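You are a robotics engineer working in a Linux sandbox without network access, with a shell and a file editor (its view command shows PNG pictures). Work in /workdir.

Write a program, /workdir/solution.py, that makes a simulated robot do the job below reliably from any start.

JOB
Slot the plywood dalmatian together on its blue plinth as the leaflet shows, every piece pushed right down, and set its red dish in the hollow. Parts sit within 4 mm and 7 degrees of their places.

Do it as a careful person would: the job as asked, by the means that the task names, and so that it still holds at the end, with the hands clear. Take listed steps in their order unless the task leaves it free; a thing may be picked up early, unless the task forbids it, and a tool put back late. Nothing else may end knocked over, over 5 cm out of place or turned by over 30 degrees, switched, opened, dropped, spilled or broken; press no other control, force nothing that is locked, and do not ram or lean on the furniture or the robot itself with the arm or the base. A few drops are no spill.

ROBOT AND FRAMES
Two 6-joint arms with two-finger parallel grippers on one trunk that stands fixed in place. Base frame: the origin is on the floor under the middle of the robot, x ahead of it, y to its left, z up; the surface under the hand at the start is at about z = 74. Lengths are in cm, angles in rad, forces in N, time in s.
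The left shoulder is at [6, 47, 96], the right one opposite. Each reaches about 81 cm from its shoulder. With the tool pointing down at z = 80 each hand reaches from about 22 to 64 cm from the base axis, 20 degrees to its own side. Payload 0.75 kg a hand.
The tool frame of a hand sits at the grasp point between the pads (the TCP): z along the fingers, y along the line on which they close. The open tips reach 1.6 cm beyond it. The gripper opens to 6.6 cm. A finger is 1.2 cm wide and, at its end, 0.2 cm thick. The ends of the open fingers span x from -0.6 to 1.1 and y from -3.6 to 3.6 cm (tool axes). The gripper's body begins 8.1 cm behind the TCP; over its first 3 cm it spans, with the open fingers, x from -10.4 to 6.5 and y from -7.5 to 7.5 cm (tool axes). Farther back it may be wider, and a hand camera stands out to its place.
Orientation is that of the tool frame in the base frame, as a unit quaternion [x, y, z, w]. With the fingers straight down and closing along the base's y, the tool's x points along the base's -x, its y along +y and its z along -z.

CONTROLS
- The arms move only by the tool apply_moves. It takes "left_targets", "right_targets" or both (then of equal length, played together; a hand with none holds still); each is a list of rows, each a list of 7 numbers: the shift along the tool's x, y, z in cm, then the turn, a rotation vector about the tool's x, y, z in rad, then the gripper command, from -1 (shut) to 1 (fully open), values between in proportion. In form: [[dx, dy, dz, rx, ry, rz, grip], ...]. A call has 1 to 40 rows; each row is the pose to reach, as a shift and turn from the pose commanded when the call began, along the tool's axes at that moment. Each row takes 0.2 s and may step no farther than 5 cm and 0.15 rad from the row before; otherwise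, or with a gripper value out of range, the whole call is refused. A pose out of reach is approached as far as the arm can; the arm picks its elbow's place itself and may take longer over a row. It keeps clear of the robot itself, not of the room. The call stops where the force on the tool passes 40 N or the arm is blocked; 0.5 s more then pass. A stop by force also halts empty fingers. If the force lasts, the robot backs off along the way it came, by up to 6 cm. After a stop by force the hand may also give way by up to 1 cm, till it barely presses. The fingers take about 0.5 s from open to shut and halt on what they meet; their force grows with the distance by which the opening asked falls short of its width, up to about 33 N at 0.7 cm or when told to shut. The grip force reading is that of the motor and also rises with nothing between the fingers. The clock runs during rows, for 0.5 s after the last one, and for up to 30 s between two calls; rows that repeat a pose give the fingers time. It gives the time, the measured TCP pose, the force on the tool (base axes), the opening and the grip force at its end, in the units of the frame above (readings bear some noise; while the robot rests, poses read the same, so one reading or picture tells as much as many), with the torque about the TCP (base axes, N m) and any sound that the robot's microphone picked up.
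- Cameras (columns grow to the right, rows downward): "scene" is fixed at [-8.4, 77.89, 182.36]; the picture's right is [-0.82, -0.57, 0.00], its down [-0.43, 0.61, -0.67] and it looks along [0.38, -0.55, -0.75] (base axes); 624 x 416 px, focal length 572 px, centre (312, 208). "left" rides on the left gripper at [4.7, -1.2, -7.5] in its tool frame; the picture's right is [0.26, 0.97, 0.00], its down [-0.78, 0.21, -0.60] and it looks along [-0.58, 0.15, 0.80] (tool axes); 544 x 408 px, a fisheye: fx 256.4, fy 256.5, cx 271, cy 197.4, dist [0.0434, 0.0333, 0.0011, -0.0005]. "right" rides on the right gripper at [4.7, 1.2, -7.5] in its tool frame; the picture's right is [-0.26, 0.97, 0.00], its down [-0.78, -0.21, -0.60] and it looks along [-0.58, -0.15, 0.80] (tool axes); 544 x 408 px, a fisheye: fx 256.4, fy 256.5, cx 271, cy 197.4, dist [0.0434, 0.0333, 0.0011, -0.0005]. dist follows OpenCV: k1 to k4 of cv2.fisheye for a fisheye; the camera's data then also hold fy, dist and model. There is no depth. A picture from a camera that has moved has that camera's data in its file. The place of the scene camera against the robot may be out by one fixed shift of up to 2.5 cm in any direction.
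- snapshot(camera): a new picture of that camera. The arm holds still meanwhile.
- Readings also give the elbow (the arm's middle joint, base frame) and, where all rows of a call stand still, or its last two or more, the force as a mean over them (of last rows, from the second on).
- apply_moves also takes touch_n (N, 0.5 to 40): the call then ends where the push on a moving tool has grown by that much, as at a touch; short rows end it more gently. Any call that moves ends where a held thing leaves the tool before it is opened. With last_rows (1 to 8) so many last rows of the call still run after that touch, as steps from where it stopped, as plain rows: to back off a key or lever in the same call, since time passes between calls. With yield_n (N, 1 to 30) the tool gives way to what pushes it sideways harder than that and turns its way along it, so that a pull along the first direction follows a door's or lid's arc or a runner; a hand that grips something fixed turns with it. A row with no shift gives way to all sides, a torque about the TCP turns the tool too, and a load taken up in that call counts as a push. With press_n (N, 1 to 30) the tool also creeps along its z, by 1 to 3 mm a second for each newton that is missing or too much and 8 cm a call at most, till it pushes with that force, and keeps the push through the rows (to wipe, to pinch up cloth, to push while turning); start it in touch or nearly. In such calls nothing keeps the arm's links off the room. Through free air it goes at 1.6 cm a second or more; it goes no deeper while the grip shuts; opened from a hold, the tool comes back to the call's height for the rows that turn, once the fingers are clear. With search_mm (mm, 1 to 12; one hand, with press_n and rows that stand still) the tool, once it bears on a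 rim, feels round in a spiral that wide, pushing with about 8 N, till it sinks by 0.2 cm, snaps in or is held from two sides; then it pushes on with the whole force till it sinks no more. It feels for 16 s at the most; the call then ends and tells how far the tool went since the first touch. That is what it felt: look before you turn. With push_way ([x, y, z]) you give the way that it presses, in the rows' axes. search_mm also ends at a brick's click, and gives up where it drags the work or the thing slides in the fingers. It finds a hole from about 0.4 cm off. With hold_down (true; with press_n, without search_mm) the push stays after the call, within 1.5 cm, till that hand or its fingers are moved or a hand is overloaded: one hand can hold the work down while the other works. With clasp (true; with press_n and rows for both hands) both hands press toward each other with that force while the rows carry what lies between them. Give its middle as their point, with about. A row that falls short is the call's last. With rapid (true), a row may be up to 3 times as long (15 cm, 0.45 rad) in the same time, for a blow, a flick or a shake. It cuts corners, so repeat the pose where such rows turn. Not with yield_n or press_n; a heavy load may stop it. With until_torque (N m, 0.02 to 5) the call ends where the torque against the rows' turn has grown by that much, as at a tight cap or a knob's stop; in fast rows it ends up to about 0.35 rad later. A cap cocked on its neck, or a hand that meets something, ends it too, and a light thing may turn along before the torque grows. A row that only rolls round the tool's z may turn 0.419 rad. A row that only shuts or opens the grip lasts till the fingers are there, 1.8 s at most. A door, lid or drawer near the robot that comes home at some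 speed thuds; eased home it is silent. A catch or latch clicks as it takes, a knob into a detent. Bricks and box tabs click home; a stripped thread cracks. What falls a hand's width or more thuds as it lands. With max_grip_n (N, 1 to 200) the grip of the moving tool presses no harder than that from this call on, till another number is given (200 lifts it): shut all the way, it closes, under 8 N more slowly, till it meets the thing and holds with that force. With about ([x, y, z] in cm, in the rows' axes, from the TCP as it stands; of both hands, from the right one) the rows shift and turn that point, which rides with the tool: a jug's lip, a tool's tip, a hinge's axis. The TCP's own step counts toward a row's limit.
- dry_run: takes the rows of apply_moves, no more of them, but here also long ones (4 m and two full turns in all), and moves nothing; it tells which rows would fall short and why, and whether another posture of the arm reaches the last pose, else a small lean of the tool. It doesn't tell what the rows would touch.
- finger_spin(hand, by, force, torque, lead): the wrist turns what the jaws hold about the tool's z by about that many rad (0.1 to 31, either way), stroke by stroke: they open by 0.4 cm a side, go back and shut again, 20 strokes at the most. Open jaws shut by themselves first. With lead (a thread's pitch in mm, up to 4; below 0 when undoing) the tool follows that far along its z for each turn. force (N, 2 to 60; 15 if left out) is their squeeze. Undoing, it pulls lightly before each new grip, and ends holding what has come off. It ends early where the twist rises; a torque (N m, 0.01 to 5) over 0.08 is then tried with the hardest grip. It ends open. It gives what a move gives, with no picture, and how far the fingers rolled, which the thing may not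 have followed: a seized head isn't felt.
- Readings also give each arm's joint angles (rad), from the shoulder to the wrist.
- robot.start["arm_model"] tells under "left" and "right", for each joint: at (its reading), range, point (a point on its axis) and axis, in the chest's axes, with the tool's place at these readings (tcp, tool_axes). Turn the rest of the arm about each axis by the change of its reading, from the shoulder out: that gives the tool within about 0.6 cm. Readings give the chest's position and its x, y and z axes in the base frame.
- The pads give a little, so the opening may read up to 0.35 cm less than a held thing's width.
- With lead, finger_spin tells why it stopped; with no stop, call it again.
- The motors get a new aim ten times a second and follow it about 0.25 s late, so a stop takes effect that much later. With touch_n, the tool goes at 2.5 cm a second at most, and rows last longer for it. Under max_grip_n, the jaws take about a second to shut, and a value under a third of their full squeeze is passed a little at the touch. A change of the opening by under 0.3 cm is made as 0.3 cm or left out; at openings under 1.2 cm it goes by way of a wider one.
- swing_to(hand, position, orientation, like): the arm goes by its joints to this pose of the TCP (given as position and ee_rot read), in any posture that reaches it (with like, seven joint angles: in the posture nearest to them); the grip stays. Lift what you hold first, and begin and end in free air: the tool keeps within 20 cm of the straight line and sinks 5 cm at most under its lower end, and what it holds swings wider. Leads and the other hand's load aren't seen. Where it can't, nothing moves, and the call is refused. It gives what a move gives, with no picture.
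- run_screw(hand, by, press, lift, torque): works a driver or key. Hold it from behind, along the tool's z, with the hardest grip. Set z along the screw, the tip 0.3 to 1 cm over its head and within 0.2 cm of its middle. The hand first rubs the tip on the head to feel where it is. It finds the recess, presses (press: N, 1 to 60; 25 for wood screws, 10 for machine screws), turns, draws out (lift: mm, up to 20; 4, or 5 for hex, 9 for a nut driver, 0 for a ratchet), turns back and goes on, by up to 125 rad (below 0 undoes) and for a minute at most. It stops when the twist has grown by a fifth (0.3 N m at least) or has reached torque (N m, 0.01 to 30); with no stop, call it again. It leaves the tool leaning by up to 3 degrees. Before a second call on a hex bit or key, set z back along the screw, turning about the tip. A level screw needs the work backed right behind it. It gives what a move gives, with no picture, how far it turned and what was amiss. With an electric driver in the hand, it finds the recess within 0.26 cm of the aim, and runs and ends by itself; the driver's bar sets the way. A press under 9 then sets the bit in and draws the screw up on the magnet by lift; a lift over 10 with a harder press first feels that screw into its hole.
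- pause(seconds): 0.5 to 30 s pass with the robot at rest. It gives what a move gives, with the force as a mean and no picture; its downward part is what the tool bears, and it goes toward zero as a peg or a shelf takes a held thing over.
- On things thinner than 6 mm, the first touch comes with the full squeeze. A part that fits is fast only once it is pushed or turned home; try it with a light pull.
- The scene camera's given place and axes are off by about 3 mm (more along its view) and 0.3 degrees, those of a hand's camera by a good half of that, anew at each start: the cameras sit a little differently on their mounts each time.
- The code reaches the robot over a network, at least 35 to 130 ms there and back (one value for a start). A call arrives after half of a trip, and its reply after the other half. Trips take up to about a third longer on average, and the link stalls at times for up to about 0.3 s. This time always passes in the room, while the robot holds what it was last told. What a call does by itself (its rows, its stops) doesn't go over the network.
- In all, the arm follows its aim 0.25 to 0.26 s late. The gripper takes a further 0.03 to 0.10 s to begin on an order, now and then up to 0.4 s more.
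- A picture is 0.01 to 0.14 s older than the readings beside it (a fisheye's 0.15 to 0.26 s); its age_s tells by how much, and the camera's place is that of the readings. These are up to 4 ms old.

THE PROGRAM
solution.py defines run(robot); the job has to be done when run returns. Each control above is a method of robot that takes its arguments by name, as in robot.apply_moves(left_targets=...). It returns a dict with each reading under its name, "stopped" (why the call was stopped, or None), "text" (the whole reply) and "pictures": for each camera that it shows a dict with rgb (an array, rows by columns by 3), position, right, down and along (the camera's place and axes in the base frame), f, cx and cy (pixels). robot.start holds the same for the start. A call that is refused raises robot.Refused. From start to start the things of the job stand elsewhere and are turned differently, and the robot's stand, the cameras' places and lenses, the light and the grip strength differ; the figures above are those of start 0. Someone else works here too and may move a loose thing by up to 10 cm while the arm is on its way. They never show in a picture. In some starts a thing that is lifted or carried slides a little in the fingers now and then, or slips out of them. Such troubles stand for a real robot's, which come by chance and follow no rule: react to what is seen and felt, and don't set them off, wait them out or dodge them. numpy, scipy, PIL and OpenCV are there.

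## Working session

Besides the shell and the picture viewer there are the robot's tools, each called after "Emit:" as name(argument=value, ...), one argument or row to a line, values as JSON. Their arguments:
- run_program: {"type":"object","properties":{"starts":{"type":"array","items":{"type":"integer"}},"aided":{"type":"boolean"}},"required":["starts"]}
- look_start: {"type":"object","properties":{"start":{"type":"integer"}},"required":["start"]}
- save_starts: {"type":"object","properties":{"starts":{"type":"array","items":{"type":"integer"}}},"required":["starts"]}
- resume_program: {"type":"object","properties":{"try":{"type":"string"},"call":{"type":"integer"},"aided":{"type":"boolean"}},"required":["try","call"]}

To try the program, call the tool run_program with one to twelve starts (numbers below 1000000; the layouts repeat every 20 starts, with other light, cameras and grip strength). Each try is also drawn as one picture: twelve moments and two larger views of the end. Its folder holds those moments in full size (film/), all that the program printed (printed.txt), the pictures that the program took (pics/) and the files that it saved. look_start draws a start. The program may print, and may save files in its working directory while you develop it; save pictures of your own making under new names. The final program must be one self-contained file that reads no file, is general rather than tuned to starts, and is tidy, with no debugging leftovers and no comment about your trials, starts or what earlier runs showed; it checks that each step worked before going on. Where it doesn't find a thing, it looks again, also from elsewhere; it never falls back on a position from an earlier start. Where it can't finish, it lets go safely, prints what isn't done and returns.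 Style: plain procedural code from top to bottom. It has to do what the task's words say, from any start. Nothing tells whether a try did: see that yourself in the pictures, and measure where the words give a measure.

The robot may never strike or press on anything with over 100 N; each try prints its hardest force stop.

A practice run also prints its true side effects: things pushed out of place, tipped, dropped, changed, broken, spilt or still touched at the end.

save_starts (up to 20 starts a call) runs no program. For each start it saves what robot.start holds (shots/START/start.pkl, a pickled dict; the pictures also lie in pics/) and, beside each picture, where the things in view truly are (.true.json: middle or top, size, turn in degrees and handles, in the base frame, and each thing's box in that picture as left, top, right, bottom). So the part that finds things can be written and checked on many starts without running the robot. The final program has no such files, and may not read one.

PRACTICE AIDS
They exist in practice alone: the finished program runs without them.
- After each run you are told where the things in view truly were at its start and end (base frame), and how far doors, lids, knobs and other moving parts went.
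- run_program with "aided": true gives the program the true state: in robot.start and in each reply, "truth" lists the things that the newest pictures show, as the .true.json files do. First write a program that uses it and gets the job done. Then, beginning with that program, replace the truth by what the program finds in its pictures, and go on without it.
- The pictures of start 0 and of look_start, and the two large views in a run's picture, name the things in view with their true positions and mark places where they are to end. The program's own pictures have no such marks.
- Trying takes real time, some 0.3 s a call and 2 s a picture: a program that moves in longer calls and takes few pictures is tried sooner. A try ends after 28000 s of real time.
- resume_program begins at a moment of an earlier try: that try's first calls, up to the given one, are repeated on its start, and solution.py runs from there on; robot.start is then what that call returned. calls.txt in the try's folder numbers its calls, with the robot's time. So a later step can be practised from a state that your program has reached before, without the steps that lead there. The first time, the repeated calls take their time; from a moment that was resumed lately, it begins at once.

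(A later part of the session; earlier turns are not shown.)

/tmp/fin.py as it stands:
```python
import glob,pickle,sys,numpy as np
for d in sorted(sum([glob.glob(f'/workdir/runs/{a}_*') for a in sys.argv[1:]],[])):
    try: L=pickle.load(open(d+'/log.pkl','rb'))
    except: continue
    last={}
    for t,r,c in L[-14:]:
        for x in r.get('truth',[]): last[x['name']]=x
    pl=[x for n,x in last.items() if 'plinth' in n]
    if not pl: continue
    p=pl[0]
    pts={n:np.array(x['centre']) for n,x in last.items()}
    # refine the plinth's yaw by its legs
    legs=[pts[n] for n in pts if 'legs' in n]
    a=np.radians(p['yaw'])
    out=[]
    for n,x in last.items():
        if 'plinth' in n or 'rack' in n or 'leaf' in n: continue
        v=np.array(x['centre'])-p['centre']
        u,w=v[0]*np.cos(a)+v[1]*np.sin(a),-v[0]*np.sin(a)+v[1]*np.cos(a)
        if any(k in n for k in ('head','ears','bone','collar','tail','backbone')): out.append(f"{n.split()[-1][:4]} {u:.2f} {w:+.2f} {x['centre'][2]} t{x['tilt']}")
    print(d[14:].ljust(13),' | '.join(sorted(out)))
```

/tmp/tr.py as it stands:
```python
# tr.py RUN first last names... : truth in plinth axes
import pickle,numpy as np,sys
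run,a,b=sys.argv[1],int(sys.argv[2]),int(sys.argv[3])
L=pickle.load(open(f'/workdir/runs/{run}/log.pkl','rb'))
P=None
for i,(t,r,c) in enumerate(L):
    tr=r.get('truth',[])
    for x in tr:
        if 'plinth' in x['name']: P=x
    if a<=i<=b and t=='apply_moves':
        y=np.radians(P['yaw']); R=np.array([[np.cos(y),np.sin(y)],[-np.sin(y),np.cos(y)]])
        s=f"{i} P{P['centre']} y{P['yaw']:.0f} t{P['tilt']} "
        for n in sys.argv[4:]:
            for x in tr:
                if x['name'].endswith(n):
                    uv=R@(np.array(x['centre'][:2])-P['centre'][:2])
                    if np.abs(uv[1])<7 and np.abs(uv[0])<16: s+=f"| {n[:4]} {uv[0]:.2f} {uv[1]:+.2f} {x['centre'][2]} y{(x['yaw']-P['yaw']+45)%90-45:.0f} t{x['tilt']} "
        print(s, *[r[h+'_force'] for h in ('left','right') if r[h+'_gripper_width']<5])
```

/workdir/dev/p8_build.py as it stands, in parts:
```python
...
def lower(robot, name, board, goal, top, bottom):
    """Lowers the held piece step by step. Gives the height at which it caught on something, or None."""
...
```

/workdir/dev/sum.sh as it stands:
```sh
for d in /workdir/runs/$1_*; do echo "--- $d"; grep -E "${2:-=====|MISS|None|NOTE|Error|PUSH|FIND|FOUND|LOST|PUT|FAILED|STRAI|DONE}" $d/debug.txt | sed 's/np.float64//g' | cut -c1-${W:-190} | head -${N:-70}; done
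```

View /tmp/x.png

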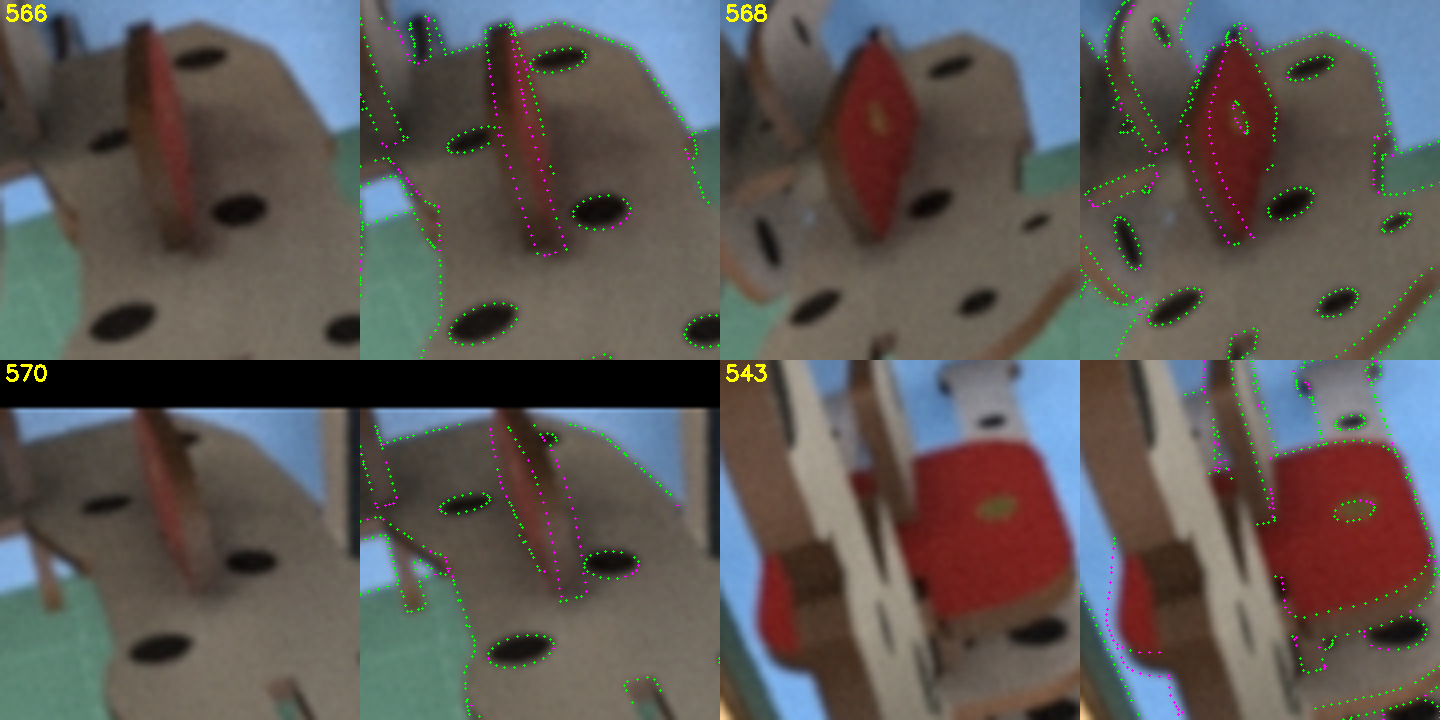

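```bash
cd /workdir; for r in 028 037 038; do echo $r $(grep -c STRAIGHTEN runs/${r}_*/debug.txt | sed 's/.*start//;s/.debug.txt//'); done; python3 /tmp/fin.py 038 | cut -c1-250; for s in 118 141 145 136; do echo == $s; awk '/##### ears/,/STRAIGHTEN/' runs/038_start$s/debug.txt | sed 's/np.float64//g' | cut -c1-160 | head -30 | tail -16; done
```

```text
028 100:1 101:0 102:0 103:0 104:0 106:0 107:0 108:0 109:1 110:0 112:0 118:0
037 107:0 118:2 120:1 125:1 131:3 132:1 133:0 134:3 135:0 136:0 137:0 139:3
038 118:5 125:0 133:1 136:3 139:0 140:0 141:4 142:0 144:2 145:4 146:0 147:1
038_start118  back -0.41 -0.06 86.0 t0 | bone -12.95 +0.03 93.5 t4 | coll -8.74 -0.04 89.2 t2 | ears -9.13 +0.10 94.2 t4 | head -10.64 +0.03 92.5 t4 | tail 9.53 -0.03 89.1 t0
038_start125  back -0.36 -0.04 86.0 t0 | bone -12.88 -0.17 93.5 t0 | coll -8.77 -0.02 89.1 t1 | ears -9.17 -0.15 94.2 t0 | head -10.60 -0.10 92.5 t0 | tail 9.43 -0.21 89.1 t3
038_start133  back -0.40 +0.01 86.0 t0 | bone -1.10 -14.17 76.7 t0 | coll -8.71 -0.10 89.2 t3 | ears -0.13 +50.64 77.3 t0 | head -10.61 -0.13 92.5 t0 | tail 9.50 -0.03 89.1 t0
038_start136  back -0.41 +0.01 86.0 t0 | bone -12.87 -0.08 93.5 t0 | coll -8.79 -0.03 89.1 t0 | ears -9.08 -0.09 94.2 t0 | head -10.63 -0.01 92.5 t0 | tail 9.51 -0.02 89.1 t0
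038_start139  back -0.50 +0.05 85.9 t0 | bone -13.06 +0.07 93.3 t0 | coll -8.84 +0.12 89.0 t0 | ears -9.24 +0.07 94.1 t0 | head -10.76 +0.02 92.3 t0 | tail 9.35 +0.02 89.1 t0
038_start140  back -0.30 -0.04 86.0 t0 | bone -12.81 +0.14 93.5 t0 | coll -8.67 +0.04 89.2 t2 | ears -8.98 +0.11 94.2 t0 | head -10.59 +0.11 92.5 t0 | tail 9.58 -0.03 89.1 t0
038_start141  back -0.39 +0.08 86.0 t0 | bone -12.92 +0.07 93.5 t0 | coll -8.77 -0.03 89.2 t2 | ears -9.16 +0.05 94.2 t0 | head -10.69 +0.04 92.5 t0 | tail 9.49 +0.09 89.1 t0
038_start142  back -5.35 +32.59 107.8 t35 | bone -5.66 -23.43 76.7 t0 | coll -5.13 +23.74 109.2 t38 | ears 9.59 +38.12 77.3 t0 | head 1.61 -25.28 78.5 t0 | tail -0.44 -33.32 78.5 t0
038_start144  back -0.50 +0.10 85.9 t0 | bone -13.10 +0.00 93.3 t0 | coll -8.90 +0.00 89.0 t2 | ears -9.30 +0.00 94.1 t0 | head -10.80 +0.00 92.3 t0 | tail 9.30 +0.10 89.1 t0
038_start145  back -0.36 -0.05 86.0 t0 | bone -12.83 -0.08 93.5 t0 | coll -8.77 +0.05 89.1 t1 | ears -9.08 -0.13 94.2 t0 | head -10.60 -0.06 92.5 t0 | tail 9.53 -0.08 89.1 t0
038_start146  back -0.30 +0.03 85.9 t0 | bone -12.77 +0.03 93.5 t1 | coll -8.64 +0.10 89.1 t1 | ears -8.95 +0.04 94.2 t1 | head -10.46 -0.01 92.5 t1 | tail 9.64 -0.11 88.9 t1
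038_start147  back 0.53 +0.85 86.6 t5 | bone -3.20 -15.91 76.7 t0 | coll -7.53 +1.89 90.5 t5 | ears 20.54 +43.72 77.3 t0 | head 2.39 -20.64 78.4 t24 | tail 10.51 -0.34 88.9 t5
== 118
  held #540 [38/41] 0 0.92 [-0.05  0.03 -0.01  0.04  0.05 -0.32]
  dog #540 [1576/1654] [[ 0.08 -0.11  0.02]] [[ 0.08 -0.12  1.71]] [0.91]
settled 1.88 [[-0.   -0.01  1.71]] 541
down 1.25 [[0.03 0.04 1.14]] [0.4, 0.7, 1.5]
down 0.63 [[ 0.06 -0.01  0.76]] [0.3, -0.6, 2.5]
down 0.00 [[ 0.02 -0.08 -0.02]] [0.1, -1.6, 1.7]
press [[-0.02 -0.28 -0.09]] [0.7, -1.7, 6.9]
  held #545 [35/36] 0 0.96 [-0.04  0.02 -0.02  0.03  0.05 -0.22]
  dog #545 [1581/1690] [[ 0.18 -0.27 -0.02]] [[ 0.18 -0.32 -0.11]] [0.84]
relaxed [[ 0.02 -0.1  -0.06]] [2.8, -6.2, 2.3]
  AMISS head #549 0.89 [ 0.11  0.02  0.12  2.37 -0.16 -0.34]
placed #549 [1695/1798] 0.92 [-0.14  0.18  0.15  0.09 -0.14  1.71]
STRAIGHTEN ears [-0.14  0.18  0.15  0.09 -0.14  1.71] 0.69 False [1.79 3.79 0.  ]
##### ears 606
placed #610 [1728/1825] 0.94 [-0.34 -0.02  0.23  0.52 -0.31  1.83]
STRAIGHTEN ears [-0.34  0.    0.23  0.52 -0.31  1.83] 1.03 False [1.79 3.79 0.  ]
== 141
  dog #510 [1650/1731] [[ 0.12 -0.23  0.04]] [[ 0.15 -0.26  1.97]] [0.95]
settled 1.88 [[ 0.03 -0.03  1.97]] 511
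down 1.25 [[-0.08  0.01  1.35]] [0.7, -0.6, 2.8]
down 0.63 [[ 0.02 -0.    0.71]] [-0.7, -0.6, 2.4]
down 0.00 [[ 0.02 -0.03  0.06]] [-1.5, -0.8, 3.5]
press [[ 0.04 -0.15 -0.02]] [0.5, -1.6, 4.0]
  held #515 [38/40] 0 0.95 [-0.14 -0.09 -0.    0.15  0.02 -0.85]
  dog #515 [1623/1710] [[ 0.23 -0.29 -0.01]] [[ 0.25 -0.29 -0.08]] [0.9]
relaxed [[-0.08  0.07 -0.08]] [-1.8, 4.9, -0.1]
  AMISS head #519 0.96 [ 0.1   0.02  0.13  2.03  0.53 -0.16]
placed #519 [1726/1824] 0.91 [ 0.1   0.19 -0.12 -0.12  0.41 -1.24]
STRAIGHTEN ears [ 0.1   0.19 -0.12 -0.12  0.41 -1.24] 0.61 False [-1.79  3.79  0.  ]
##### ears 549
   refit collar 0.04 1 0.66 [-0.06  0.22 -0.15 -2.75 -0.37  0.86]
  AMISS collar #552 0.66 [-0.06  0.24 -0.21 -2.13  0.06 -0.14]
   refit head 0.14 1 0.81 [ 0.02  0.    0.   -0.12  0.27  0.11]
== 145
down 1.88 [[ 0.04 -0.04  2.18]] [0.7, -1.3, 2.8]
  held #472 [37/38] 0.02 0.94 [-0.    0.   -0.01  0.05 -0.01 -0.03]
down 1.28 [[0.02 0.06 1.41]] [-0.1, -1.2, 2.1]
  held #473 [35/38] 0 0.92 [ 0.   -0.   -0.02  0.09 -0.02 -0.03]
  dog #473 [1720/1815] [[ 0.07 -0.06  0.04]] [[ 0.08 -0.01  1.41]] [0.92]
settled 1.88 [[-0.06  0.07  1.59]] 476
down 1.25 [[-0.08  0.05  1.12]] [0.5, -1.5, 1.9]
down 0.63 [[-0.1  -0.02  0.62]] [0.9, -1.5, 1.9]
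down 0.00 [[ 0.08 -0.07 -0.04]] [-0.3, -2.4, 2.8]
press [[-0.   -0.3  -0.12]] [1.4, -4.8, 5.3]
  held #480 [32/33] 0 0.96 [-0.01  0.   -0.02  0.11 -0.03 -0.09]
  dog #480 [1718/1805] [[ 0.23 -0.27 -0.01]] [[ 0.22 -0.31 -0.06]] [0.88]
relaxed [[ 0.04  0.07 -0.  ]] [-1.0, 3.4, 1.0]
   refit ears 0.36 1 0.97 [-0.01  0.02  0.07 -0.02 -1.25  0.5 ]
placed #486 [1726/1873] 0.97 [ 0.1   0.17  0.19  0.34  0.2  -0.24]
STRAIGHTEN ears [ 0.1   0.17  0.19  0.34  0.2  -0.24] 0.69 False [1.79 3.79 0.  ]
== 136
down 1.36 [[-0.04 -0.02  1.31]] [0.1, -1.5, 2.1]
  held #596 [45/52] 0 0.86 [ 0.07 -0.45  0.01 -0.1  -0.04  0.39]
  dog #596 [1432/1521] [[0.01 0.   0.03]] [[ 0.   -0.01  1.3 ]] [0.92]
settled 1.88 [[ 0.09 -0.08  1.58]] 600
down 1.25 [[ 0.04 -0.08  1.51]] [-0.2, -2.0, 1.8]
  held #602 [42/48] 0 0.87 [ 0.07 -0.46  0.01 -0.16 -0.05  0.47]
down 0.61 [[-0.02 -0.13  0.86]] [-0.4, -1.0, 3.8]
down 0.63 [[ 0.02 -0.14  0.64]] [0.3, -2.6, 3.2]
down 0.00 [[-0.06 -0.21  0.28]] [1.2, -2.8, 3.6]
  held #606 [37/46] 0.04 0.76 [ 0.01 -0.69  0.01 -0.06  0.01 -0.01]
down -0.62 [[-0.36 -0.29 -0.05]] [1.1, -7.9, 8.3]
press [[-0.13 -0.12  0.01]] [1.1, -9.7, 4.7]
  held #608 [41/44] 0 0.93 [ 0.   -0.68  0.01 -0.08 -0.03 -0.  ]
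  dog #608 [1339/1482] [[ 0.03 -0.3   0.01]] [[ 0.   -0.46  0.11]] [0.89]
relaxed [[ 0.   -0.23  0.13]] [2.3, -10.4, 3.2]
  AMISS head #616 0.90 [0.07 0.02 0.11 3.91 0.39 0.04]
```

```bash
cd /workdir; for a in "118 541 557" "141 510 528" "145 476 503"; do set -- $a; echo == $1; python3 /tmp/tr.py 038_start$1 $2 $3 backbone collar head ears | cut -c1-235; done
```

```text
== 118
541 P[32.5, -2.0, 75.4] y5 t0 | back -0.40 +0.03 86.0 y0 t0 | coll -8.75 -0.14 89.1 y0 t2 | head -10.66 -0.17 92.5 y1 t0 | ears -9.15 -0.20 95.4 y0 t1  [0.4, 0.7, 1.5] [-0.5, 1.4, 0.7]
542 P[32.5, -2.0, 75.4] y5 t0 | back -0.40 +0.03 86.0 y0 t0 | coll -8.75 -0.14 89.1 y0 t2 | head -10.66 -0.17 92.5 y1 t0 | ears -9.15 -0.20 95.0 y0 t1  [0.3, -0.6, 2.5] [0.5, 0.2, 0.6]
543 P[32.5, -2.0, 75.4] y5 t0 | back -0.41 -0.06 86.0 y0 t1 | coll -8.75 -0.14 89.1 y0 t2 | head -10.66 -0.27 92.5 y1 t1 | ears -9.16 -0.30 94.2 y0 t1  [0.1, -1.6, 1.7] [1.6, 1.2, -0.3]
544 P[32.5, -2.0, 75.4] y5 t0 | back -0.30 +0.03 86.1 y0 t1 | coll -8.75 -0.24 89.1 y0 t3 | head -10.67 -0.37 92.4 y1 t2 | ears -9.18 -0.50 94.1 y0 t1  [0.7, -1.7, 6.9] [1.0, 0.3, 0.1]
546 P[32.5, -2.0, 75.4] y5 t0 | back -0.30 +0.03 86.0 y0 t1 | coll -8.75 -0.24 89.1 y0 t3 | head -10.67 -0.37 92.4 y1 t2 | ears -9.17 -0.40 94.2 y0 t1  [2.8, -6.2, 2.3] [0.7, 1.5, 0.6]
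547 P[32.5, -2.0, 75.4] y5 t0 | back -0.40 +0.03 86.0 y0 t0 | coll -8.75 -0.14 89.2 y1 t3 | head -10.57 -0.38 92.5 y1 t2 | ears -9.07 -0.41 94.2 y0 t2  [1.0, -5.5, 0.8] [1.5, 1.0, 0.1]
548 P[32.5, -2.0, 75.4] y5 t0 | back -0.40 +0.03 86.0 y0 t0 | coll -8.75 -0.14 89.2 y1 t3 | head -10.57 -0.38 92.5 y1 t3 | ears -9.07 -0.41 94.2 y0 t3  [0.1, 0.3, -3.9] [0.5, 0.7, 0.1]
550 P[32.5, -2.0, 75.4] y5 t0 | back -0.40 +0.03 86.0 y0 t0 | coll -8.75 -0.14 89.2 y1 t3 | head -10.57 -0.38 92.5 y1 t3 | ears -9.07 -0.41 94.2 y0 t3  [0.7, 0.3, -3.0] [1.6, -0.1, 0.6]
551 P[32.5, -2.0, 75.4] y5 t0 | back -0.40 +0.03 86.0 y0 t0 | coll -8.75 -0.14 89.2 y1 t3 | head -10.57 -0.38 92.5 y1 t3 | ears -9.07 -0.41 94.2 y0 t3  [0.3, -1.1, 2.9] [0.7, 0.8, 1.0]
552 P[32.5, -2.0, 75.4] y5 t0 | back -0.31 -0.07 86.0 y0 t0 | coll -8.75 -0.14 89.1 y0 t3 | head -10.57 -0.38 92.4 y0 t2 | ears -9.07 -0.41 94.2 y1 t2  [0.4, 2.3, 2.2] [0.8, -0.1, -0.6]
553 P[32.5, -2.0, 75.4] y5 t0 | back -0.40 +0.03 86.1 y1 t2 | coll -8.85 -0.23 89.1 y1 t4 | head -10.78 -0.46 92.3 y1 t3 | ears -9.38 -0.48 94.1 y1 t0  [1.1, -6.1, 5.4] [-0.1, 1.0, -0.7]
555 P[32.5, -2.0, 75.4] y5 t0 | back -0.51 -0.06 86.1 y0 t2 | coll -8.95 -0.22 89.1 y1 t4 | head -10.87 -0.35 92.3 y0 t2 | ears -9.37 -0.38 94.1 y1 t1  [2.9, -6.6, 2.6] [0.6, -0.6, 0.6]
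556 P[32.5, -2.0, 75.4] y5 t0 | back -0.61 -0.05 86.2 y0 t3 | coll -9.05 -0.21 89.0 y1 t3 | head -11.07 -0.34 92.3 y0 t2 | ears -9.57 -0.37 94.1 y2 t1  [1.6, -1.8, 2.8] [0.7, 1.1, 0.6]
== 141
511 P[32.5, 0.4, 75.4] y11 t0 | back -0.41 -0.02 86.0 y0 t0 | coll -8.77 -0.03 89.2 y0 t3 | head -10.75 -0.25 92.5 y0 t2 | ears -9.22 -0.25 95.5 y1 t1  [0.7, -0.6, 2.8] [0.2, -0.4, -0.2]
512 P[32.5, 0.4, 75.4] y11 t0 | back -0.41 -0.02 86.0 y0 t0 | coll -8.77 -0.03 89.2 y0 t3 | head -10.65 -0.27 92.5 y1 t2 | ears -9.12 -0.27 94.9 y1 t2  [-0.7, -0.6, 2.4] [1.3, 0.5, -0.5]
513 P[32.5, 0.4, 75.4] y11 t0 | back -0.41 -0.02 86.0 y0 t0 | coll -8.77 -0.03 89.2 y0 t3 | head -10.65 -0.27 92.5 y1 t3 | ears -9.12 -0.27 94.3 y1 t1  [-1.5, -0.8, 3.5] [1.1, 0.4, -0.4]
514 P[32.5, 0.4, 75.4] y11 t0 | back -0.31 -0.04 86.1 y0 t1 | coll -8.79 -0.13 89.1 y0 t4 | head -10.67 -0.37 92.4 y1 t3 | ears -9.14 -0.36 94.2 y1 t1  [0.5, -1.6, 4.0] [1.7, 0.5, -0.1]
516 P[32.5, 0.4, 75.4] y11 t0 | back -0.41 -0.02 86.0 y0 t1 | coll -8.79 -0.13 89.1 y0 t3 | head -10.75 -0.25 92.4 y1 t2 | ears -9.22 -0.25 94.2 y1 t1  [-1.8, 4.9, -0.1] [0.6, -0.2, 0.5]
517 P[32.5, 0.4, 75.4] y11 t0 | back -0.41 -0.02 86.0 y0 t0 | coll -8.79 -0.13 89.2 y0 t3 | head -10.65 -0.27 92.5 y1 t3 | ears -9.14 -0.36 94.2 y1 t3  [-0.1, -0.4, -0.2] [0.3, -0.4, 0.5]
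518 P[32.5, 0.4, 75.4] y11 t0 | back -0.41 -0.02 86.0 y0 t0 | coll -8.79 -0.13 89.2 y0 t3 | head -10.65 -0.27 92.5 y1 t3 | ears -9.14 -0.36 94.2 y1 t3  [0.1, -0.2, -2.4] [1.4, 0.6, 0.3]
520 P[32.5, 0.4, 75.4] y11 t0 | back -0.41 -0.02 86.0 y0 t0 | coll -8.79 -0.13 89.2 y0 t3 | head -10.65 -0.27 92.5 y1 t3 | ears -9.14 -0.36 94.2 y1 t3  [0.1, -0.7, -3.0] [0.8, 0.6, 0.1]
521 P[32.5, 0.4, 75.4] y11 t0 | back -0.41 -0.02 86.0 y0 t0 | coll -8.79 -0.13 89.2 y0 t3 | head -10.65 -0.27 92.5 y1 t3 | ears -9.14 -0.36 94.2 y1 t3  [0.6, 0.6, 2.1] [0.8, 0.1, 0.2]
522 P[32.5, 0.4, 75.4] y11 t0 | back -0.41 -0.02 86.0 y0 t0 | coll -8.79 -0.13 89.2 y0 t3 | head -10.65 -0.27 92.5 y1 t3 | ears -9.14 -0.36 94.2 y1 t3  [-1.2, 5.4, -0.5] [0.9, 0.1, 0.3]
523 P[32.5, 0.4, 75.4] y11 t0 | back -0.41 -0.02 86.0 y0 t0 | coll -8.79 -0.13 89.2 y0 t4 | head -10.67 -0.37 92.5 y1 t3 | ears -9.14 -0.36 94.2 y0 t3  [-2.4, 5.7, -0.8] [0.7, 1.0, -0.3]
524 P[32.5, 0.4, 75.4] y11 t0 | back -0.49 +0.10 86.2 y1 t3 | coll -8.90 -0.21 89.0 y1 t5 | head -10.90 -0.53 92.3 y1 t4 | ears -9.49 -0.60 94.1 y0 t1  [2.0, -5.1, 4.3] [0.8, 0.2, 0.5]
526 P[32.5, 0.4, 75.4] y11 t0 | back -0.59 +0.11 86.2 y0 t3 | coll -9.00 -0.19 89.0 y0 t4 | head -11.08 -0.39 92.3 y1 t3 | ears -9.65 -0.37 94.1 y0 t2  [2.1, -5.0, 1.0] [-0.1, 0.4, 0.3]
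527 P[32.5, 0.4, 75.4] y11 t0 | back -0.61 +0.02 86.2 y0 t3 | coll -9.10 -0.17 89.0 y0 t5 | head -11.06 -0.30 92.3 y1 t3 | ears -9.65 -0.37 94.1 y0 t2  [2.2, -3.0, 0.2] [0.5, 0.9, -0.9]
== 145
476 P[38.0, -2.6, 75.4] y26 t0 | back -0.40 +0.09 86.0 y0 t0 | coll -8.77 +0.05 89.1 y0 t0 | head -10.69 -0.02 92.5 y0 t1 | ears -9.26 -0.05 95.4 y0 t0  [0.5, -1.5, 1.9] [0.4, 0.4, 0.1]
477 P[38.0, -2.6, 75.4] y26 t0 | back -0.40 +0.09 86.0 y0 t0 | coll -8.77 +0.05 89.1 y0 t0 | head -10.69 -0.02 92.5 y0 t1 | ears -9.26 -0.05 94.9 y0 t0  [0.9, -1.5, 1.9] [0.8, 1.2, 0.1]
478 P[38.0, -2.6, 75.4] y26 t0 | back -0.31 +0.04 86.0 y0 t1 | coll -8.72 -0.09 89.1 y0 t1 | head -10.60 -0.06 92.5 y0 t0 | ears -9.08 -0.13 94.2 y0 t0  [-0.3, -2.4, 2.8] [1.7, 0.7, -0.8]
479 P[38.0, -2.6, 75.4] y26 t0 | back -0.31 +0.04 86.1 y1 t2 | coll -8.76 -0.18 89.1 y1 t2 | head -10.73 -0.33 92.4 y1 t2 | ears -9.17 -0.31 94.1 y0 t1  [1.4, -4.8, 5.3] [1.0, 0.4, -0.6]
481 P[38.0, -2.6, 75.4] y26 t0 | back -0.22 -0.00 86.0 y0 t1 | coll -8.63 -0.13 89.1 y0 t1 | head -10.51 -0.10 92.4 y0 t0 | ears -8.99 -0.18 94.2 y0 t1  [0.9, 1.0, 0.9] [0.9, 0.6, 0.2]
482 P[38.0, -2.6, 75.4] y26 t0 | back -0.22 -0.00 86.0 y0 t1 | coll -8.63 -0.13 89.1 y0 t1 | head -10.55 -0.19 92.4 y0 t1 | ears -8.99 -0.18 94.2 y0 t1  [0.3, 1.0, 1.2] [1.2, 0.4, -0.1]
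483 P[38.0, -2.6, 75.4] y26 t0 | back -0.31 +0.04 86.1 y0 t1 | coll -8.72 -0.09 89.1 y0 t1 | head -10.60 -0.06 92.4 y0 t0 | ears -9.17 -0.09 94.2 y0 t1  [-1.0, 3.4, 1.0] [0.3, 0.3, 0.0]
484 P[38.0, -2.6, 75.4] y26 t0 | back -0.31 +0.04 86.0 y0 t0 | coll -8.68 +0.00 89.1 y0 t1 | head -10.60 -0.06 92.5 y0 t0 | ears -9.03 -0.04 94.2 y0 t0  [0.6, -0.6, 0.4] [0.8, 0.2, -0.2]
485 P[38.0, -2.6, 75.4] y26 t0 | back -0.31 +0.04 86.0 y0 t0 | coll -8.68 +0.00 89.1 y0 t1 | head -10.60 -0.06 92.5 y0 t0 | ears -9.03 -0.04 94.2 y0 t0  [-0.1, 0.8, -3.9] [0.0, 0.1, 0.7]
487 P[38.0, -2.6, 75.4] y26 t0 | back -0.31 +0.04 86.0 y0 t0 | coll -8.68 +0.00 89.1 y0 t1 | head -10.60 -0.06 92.5 y0 t0 | ears -9.03 -0.04 94.2 y0 t0  [-1.2, 1.2, -3.2] [0.7, 1.1, -0.1]
488 P[38.0, -2.6, 75.4] y26 t0 | back -0.31 +0.04 86.0 y0 t0 | coll -8.68 +0.00 89.1 y0 t1 | head -10.60 -0.06 92.5 y0 t0 | ears -9.03 -0.04 94.2 y0 t0  [0.0, -1.0, 2.3] [-0.7, 0.1, 0.3]
489 P[38.0, -2.6, 75.4] y26 t0 | back -0.31 +0.04 86.1 y0 t1 | coll -8.72 -0.09 89.1 y0 t1 | head -10.64 -0.15 92.4 y0 t1 | ears -9.17 -0.09 94.2 y-1 t0  [0.2, -4.8, 2.3] [1.4, 0.2, -0.8]
490 P[38.0, -2.6, 75.4] y26 t0 | back -0.36 -0.05 86.1 y1 t3 | coll -8.72 -0.31 89.1 y1 t3 | head -10.68 -0.46 92.4 y0 t2 | ears -9.16 -0.54 94.2 y0 t1  [0.0, -0.2, 6.9] [0.7, -0.1, -0.2]
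492 P[38.0, -2.6, 75.4] y26 t0 | back -0.31 +0.04 86.1 y0 t2 | coll -8.76 -0.18 89.1 y1 t4 | head -10.64 -0.37 92.4 y0 t2 | ears -9.12 -0.45 94.2 y0 t1  [-2.6, 6.5, 1.5] [0.6, 0.0, 0.7]
493 P[38.0, -2.6, 75.4] y26 t0 | back -0.36 -0.05 86.1 y0 t2 | coll -8.76 -0.18 89.1 y0 t3 | head -10.73 -0.33 92.4 y0 t2 | ears -9.21 -0.40 94.1 y0 t1  [-3.0, 7.2, -0.2] [-0.1, 0.3, 0.7]
494 P[38.0, -2.6, 75.4] y26 t0 | back -0.36 -0.05 86.1 y0 t2 | coll -8.76 -0.18 89.1 y0 t4 | head -10.73 -0.33 92.4 y0 t2 | ears -9.21 -0.40 94.2 y0 t1  [-1.6, 6.5, 0.6] [0.0, 0.6, -0.2]
495 P[38.0, -2.6, 75.4] y26 t0 | back -0.36 -0.05 86.1 y0 t2 | coll -8.76 -0.18 89.1 y0 t4 | head -10.73 -0.33 92.4 y0 t2 | ears -9.21 -0.40 94.2 y0 t1  [-1.6, 5.0, 1.3] [-0.4, 1.1, 0.3]
497 P[38.0, -2.6, 75.4] y26 t0 | back -0.45 -0.00 86.1 y0 t2 | coll -8.90 -0.22 89.1 y0 t4 | head -10.77 -0.42 92.3 y0 t2 | ears -9.34 -0.45 94.1 y0 t1  [-0.7, 1.9, 3.7] [-0.5, 0.4, 0.2]
498 P[38.0, -2.6, 75.4] y26 t0 | back -0.45 -0.00 86.1 y0 t2 | coll -8.90 -0.22 89.1 y0 t4 | head -10.86 -0.38 92.3 y0 t2 | ears -9.34 -0.45 94.1 y0 t1  [-0.8, 1.6, 4.8] [1.1, 0.9, 0.3]
499 P[38.0, -2.6, 75.4] y26 t0 | back -0.45 -0.00 86.1 y0 t3 | coll -8.90 -0.22 89.1 y0 t4 | head -10.86 -0.38 92.3 y0 t2 | ears -9.34 -0.45 94.1 y0 t1  [0.5, 2.2, 4.0] [0.2, -0.2, -0.3]
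500 P[38.0, -2.6, 75.4] y26 t0 | back -0.31 +0.04 86.0 y0 t0 | coll -8.72 -0.09 89.2 y0 t4 | head -10.64 -0.37 92.5 y0 t4 | ears -9.03 -0.49 94.2 y0 t4  [0.2, -0.7, 0.1] [-0.3, -0.6, -0.1]
501 P[38.0, -2.6, 75.4] y26 t0 | back -0.31 +0.04 86.0 y0 t0 | coll -8.72 -0.09 89.2 y0 t4 | head -10.64 -0.37 92.5 y0 t4 | ears -9.03 -0.49 94.2 y0 t4  [-0.9, -0.5, -1.8] [1.1, 0.2, 0.0]
503 P[38.0, -2.6, 75.4] y26 t0 | back -0.31 +0.04 86.0 y0 t0 | coll -8.72 -0.09 89.2 y0 t4 | head -10.64 -0.37 92.5 y0 t4 | ears -9.03 -0.49 94.2 y0 t4  [0.2, -0.5, -2.1] [0.3, -0.7, 0.3]
```

```bash
cd /workdir; cat > /tmp/cs.py <<'EOF'
import glob,re,numpy as np,collections
rows=collections.defaultdict(list)
for d in sorted(glob.glob('/workdir/runs/037_*')+glob.glob('/workdir/runs/038_*')+glob.glob('/workdir/runs/028_*')):
    name=None; seq=[]
    lines=[l for l in open(d+'/debug.txt')]
    for i,l in enumerate(lines):
        if l.startswith('#####'): name=' '.join(l.split()[1:-1])
        m=re.match(r'down (\S+) \[\[(.*)\]\] \[(.*)\]',l)
        if m:
            t=float(m[1]); off=np.array(m[2].split(),float).reshape(-1,3); f=np.array(m[3].split(','),float); h=off[:,2].max()
            nxt=[x for x in lines[i+1:i+8] if re.match('down|MISS|press|settled|FELT',x)]
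            k='legs' if 'legs' in name else 'rib' if 'rib' in name else name if name in('dish','backbone') else 'over'
            rows[k].append((h-t,f[2],bool(nxt and nxt[0].startswith('MISS')),t))
for k,r in rows.items():
    r=np.array(r); print(k,len(r))
    free=r[(r[:,0]<0.25)&(r[:,3]>0.3)]; print('  free force',np.percentile(free[:,1],[5,50,90,97,99]))
    lag=r[(r[:,0]>=0.25)&(r[:,3]>0.3)]
    for lo,hi in ((-9,3),(3,3.5),(3.5,4),(4,4.5),(4.5,5),(5,5.5),(5.5,99)):
        m=(lag[:,1]>=lo)&(lag[:,1]<hi); print(f'  lag, force {lo}-{hi}: n={m.sum()} miss now {lag[m,2].sum():.0f}')
EOF
python3 /tmp/cs.py
python3 - <<'EOF'
import glob,re,numpy as np
# outcome after a lagging step with force 4..5.5 for dog pieces: did the same lower() end in MISS?
for d in sorted(glob.glob('/workdir/runs/037_*')+glob.glob('/workdir/runs/038_*')+glob.glob('/workdir/runs/028_*')):
    lines=[l for l in open(d+'/debug.txt')]; name=''
    for i,l in enumerate(lines):
        if l.startswith('#####'): name=' '.join(l.split()[1:-1])
        m=re.match(r'down (\S+) \[\[(.*)\]\] \[(.*)\]',l)
        if m and name not in('dish','backbone') and 'legs' not in name:
            t=float(m[1]); off=np.array(m[2].split(),float).reshape(-1,3); f=np.array(m[3].split(','),float); h=off[:,2].max()
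            if h-t>0.25 and 4<=f[2]<5.5 and h>0.7:
                nxt=[x.strip()[:50] for x in lines[i+1:i+12] if re.match('down|MISS|press|settled|FELT',x)][:2]
                print(d[14:],name,l.strip()[:55],'=>',nxt)
EOF
```

```text
dish 89
  free force [1.2   2.4   5.12  7.024 9.216]
  lag, force -9-3: n=0 miss now 0
  lag, force 3-3.5: n=0 miss now 0
  lag, force 3.5-4: n=0 miss now 0
  lag, force 4-4.5: n=0 miss now 0
  lag, force 4.5-5: n=1 miss now 0
  lag, force 5-5.5: n=1 miss now 0
  lag, force 5.5-99: n=4 miss now 0
legs 182
  free force [1.1   2.1   3.06  3.995 4.795]
  lag, force -9-3: n=7 miss now 0
  lag, force 3-3.5: n=0 miss now 0
  lag, force 3.5-4: n=1 miss now 0
  lag, force 4-4.5: n=1 miss now 0
  lag, force 4.5-5: n=0 miss now 0
  lag, force 5-5.5: n=3 miss now 0
  lag, force 5.5-99: n=13 miss now 12
backbone 293
  free force [0.02  1.9   2.68  3.588 4.528]
  lag, force -9-3: n=30 miss now 2
  lag, force 3-3.5: n=3 miss now 0
  lag, force 3.5-4: n=4 miss now 0
  lag, force 4-4.5: n=3 miss now 0
  lag, force 4.5-5: n=4 miss now 1
  lag, force 5-5.5: n=3 miss now 1
  lag, force 5.5-99: n=32 miss now 28
rib 1498
  free force [0.9 2.1 2.8 3.2 3.6]
  lag, force -9-3: n=144 miss now 0
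  lag, force 3-3.5: n=6 miss now 0
  lag, force 3.5-4: n=3 miss now 0
  lag, force 4-4.5: n=3 miss now 1
  lag, force 4.5-5: n=5 miss now 0
  lag, force 5-5.5: n=11 miss now 0
  lag, force 5.5-99: n=79 miss now 75
over 970
  free force [0.7   2.    2.8   3.1   3.323]
  lag, force -9-3: n=82 miss now 2
  lag, force 3-3.5: n=3 miss now 0
  lag, force 3.5-4: n=2 miss now 0
  lag, force 4-4.5: n=2 miss now 0
  lag, force 4.5-5: n=3 miss now 0
  lag, force 5-5.5: n=5 miss now 0
  lag, force 5.5-99: n=37 miss now 34
028_start100 small rib a down 1.92 [[-0.12 -0.08  2.18]] [-0.2, -1.4, 5.2] => ['down 1.28 [[-0.39 -0.13  2.17]] [-1.8, -1.0, 10.7]', 'MISS 2.17']
028_start100 small rib a down 1.66 [[-0.12 -0.09  1.97]] [0.2, -1.7, 5.4] => ['down 1.07 [[-0.43 -0.12  1.96]] [-0.8, -1.0, 11.4]', 'MISS 1.96']
028_start110 head down 0.85 [[-0.01  0.25  1.15]] [1.0, 2.1, 5.0] => ['down 0.25 [[0.27 0.37 1.06]] [0.2, 3.8, 10.9]', 'down 0.00 [[ 0.25  0.02 -0.15]] [0.1, 2.9, 5.0]']
028_start112 large rib b down 2.80 [[0.13 0.04 3.15]] [0.3, -0.5, 4.1] => ['down 2.25 [[0.42 0.21 3.17]] [0.3, -2.5, 9.3]', 'MISS 3.17']
037_start118 large rib b down 3.30 [[ 0.03 -0.12  3.57]] [-2.0, 2.4, 5.1] => ['down 2.67 [[ 0.27 -0.24  3.6 ]] [-1.7, 3.2, 9.7]', 'MISS 3.60']
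037_start118 large rib b down 3.30 [[-0.04 -0.11  3.56]] [-0.6, 1.1, 4.1] => ['down 2.66 [[ 0.23 -0.3   3.6 ]] [-0.6, 0.6, 10.1]', 'MISS 3.60']
037_start118 large rib b down 2.30 [[ 0.16 -0.31  2.76]] [1.8, -0.3, 5.2] => ['down 1.86 [[ 0.24 -0.77  3.09]] [1.6, -2.5, 7.7]', 'MISS 3.09']
037_start118 large rib b down 2.87 [[ 0.08 -0.18  3.32]] [-0.5, -0.9, 4.7] => ['down 2.42 [[ 0.12 -0.32  3.1 ]] [1.4, -1.0, 9.3]', 'down 2.30 [[ 0.09 -0.3   3.06]] [-2.1, 0.6, 7.9]']
037_start118 large rib b down 2.85 [[0.14 0.   3.14]] [0.6, -0.6, 4.8] => ['down 2.24 [[0.13 0.01 2.31]] [1.3, -0.1, 2.2]', 'down 2.30 [[0.21 0.02 2.29]] [1.0, -0.2, 2.3]']
037_start118 small rib b down 1.53 [[ 0.05 -0.07  1.82]] [0.5, 0.6, 4.9] => ['down 0.92 [[ 0.41 -0.19  1.84]] [0.0, 0.8, 9.9]', 'MISS 1.84']
037_start125 small rib b down 1.63 [[ 0.15 -0.2   2.14]] [-0.6, 0.5, 5.3] => ['down 1.24 [[ 0.17 -0.53  2.26]] [2.9, -0.7, 10.8]', 'MISS 2.26']
037_start125 small rib b down 1.21 [[0.28 0.13 1.49]] [-1.9, 0.7, 5.2] => ['down 0.59 [[0.25 0.16 1.48]] [0.8, -4.9, 18.3]', 'MISS 1.48']
037_start125 tail down 0.20 [[ 0.27 -0.13  0.96]] [1.2, 0.1, 4.7] => ['down 0.00 [[ 0.52 -0.08  0.78]] [2.8, 2.3, 7.3]', 'MISS 0.78']
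037_start133 small rib b down 1.02 [[ 0.26 -0.23  1.92]] [-0.7, 1.1, 4.2] => ['MISS 1.92', 'settled 2.35 [[0.09 0.1  2.54]] 442']
037_start133 small rib b down 1.57 [[ 0.25 -0.18  2.24]] [1.4, 0.9, 5.4] => ['down 1.34 [[ 0.3  -0.29  2.27]] [-0.3, 3.0, 8.7]', 'MISS 2.27']
037_start133 small rib b down 1.31 [[ 0.12 -0.18  1.89]] [0.8, -0.8, 5.0] => ['down 1.30 [[ 0.28 -0.29  1.9 ]] [3.2, -2.7, 6.0]', 'MISS 1.90']
037_start133 small rib b down 1.57 [[ 0.11 -0.15  2.15]] [1.7, -0.9, 5.4] => ['down 1.25 [[ 0.37 -0.28  2.15]] [1.6, 1.7, 9.0]', 'MISS 2.15']
037_start134 rump down 0.89 [[ 0.26 -0.19  1.25]] [2.9, -3.5, 5.0] => ['down 0.70 [[ 0.25 -0.18  1.19]] [3.1, -3.1, 4.8]', 'down 0.29 [[ 0.37 -0.28  1.16]] [2.7, -2.3, 5.6]']
037_start134 rump down 0.70 [[ 0.25 -0.18  1.19]] [3.1, -3.1, 4.8] => ['down 0.29 [[ 0.37 -0.28  1.16]] [2.7, -2.3, 5.6]', 'MISS 1.16']
037_start139 large rib a down 1.53 [[ 0.24 -0.21  2.09]] [-0.8, 1.9, 5.3] => ['down 1.19 [[ 0.35 -0.36  2.13]] [1.4, 0.3, 11.2]', 'MISS 2.13']
038_start133 large rib a down 2.30 [[ 0.01 -0.11  2.64]] [0.6, 0.6, 4.8] => ['down 1.74 [[ 0.19 -0.36  2.68]] [-0.4, 0.5, 9.4]', 'MISS 2.68']
038_start140 ears down 0.63 [[-0.25 -0.28  1.38]] [0.2, -8.2, 4.5] => ['down 0.48 [[-0.22 -0.05  1.32]] [0.4, -5.5, 7.7]', 'MISS 1.32']
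038_start142 collar down 0.85 [[0.24 0.07 1.16]] [0.7, 1.6, 4.1] => ['down 0.26 [[0.47 0.41 1.11]] [1.6, 3.2, 9.3]', 'MISS 1.11']
038_start147 large rib a down 2.30 [[ 0.05 -0.12  2.8 ]] [1.6, -0.6, 4.8] => ['down 1.90 [[-0.   -0.5   2.88]] [0.1, -0.7, 8.8]', 'MISS 2.88']
038_start147 large rib c down 2.30 [[-0.06 -0.02  2.71]] [-3.5, 6.4, 5.3] => ['down 1.81 [[-0.17 -0.11  2.08]] [0.2, 0.3, 2.2]', 'settled 2.30 [[ 0.18 -0.21  2.75]] 332']
038_start147 rump down 2.83 [[ 0.21 -0.12  3.47]] [0.1, 1.0, 5.3] => ['down 2.57 [[ 0.63 -0.21  2.87]] [3.4, -2.2, 6.0]', 'down 2.10 [[ 0.44 -0.13  2.43]] [0.1, 1.8, 5.5]']
038_start147 head down 0.77 [[-0.06  0.06  1.14]] [0.0, -0.3, 5.0] => ['down 0.24 [[-0.08  0.1   1.09]] [2.3, 2.3, 13.0]', 'MISS 1.09']
038_start147 head down 0.77 [[-0.13  0.19  1.09]] [-3.7, -2.2, 4.3] => ['down 0.19 [[-0.14  0.21  1.07]] [-0.8, -0.1, 11.3]', 'MISS 1.07']
038_start147 head down 0.77 [[-0.1   0.05  1.05]] [-4.1, -2.2, 4.9] => ['down 0.15 [[-0.09  0.09  1.03]] [0.4, -0.2, 11.9]', 'MISS 1.03']
038_start147 head down 0.77 [[ 0.03 -0.01  1.04]] [-3.9, -2.5, 5.2] => ['down 0.14 [[0.03 0.07 1.  ]] [-4.1, -2.8, 13.1]', 'down 0.00 [[0.02 0.13 0.98]] [2.1, 1.7, 14.6]']
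```

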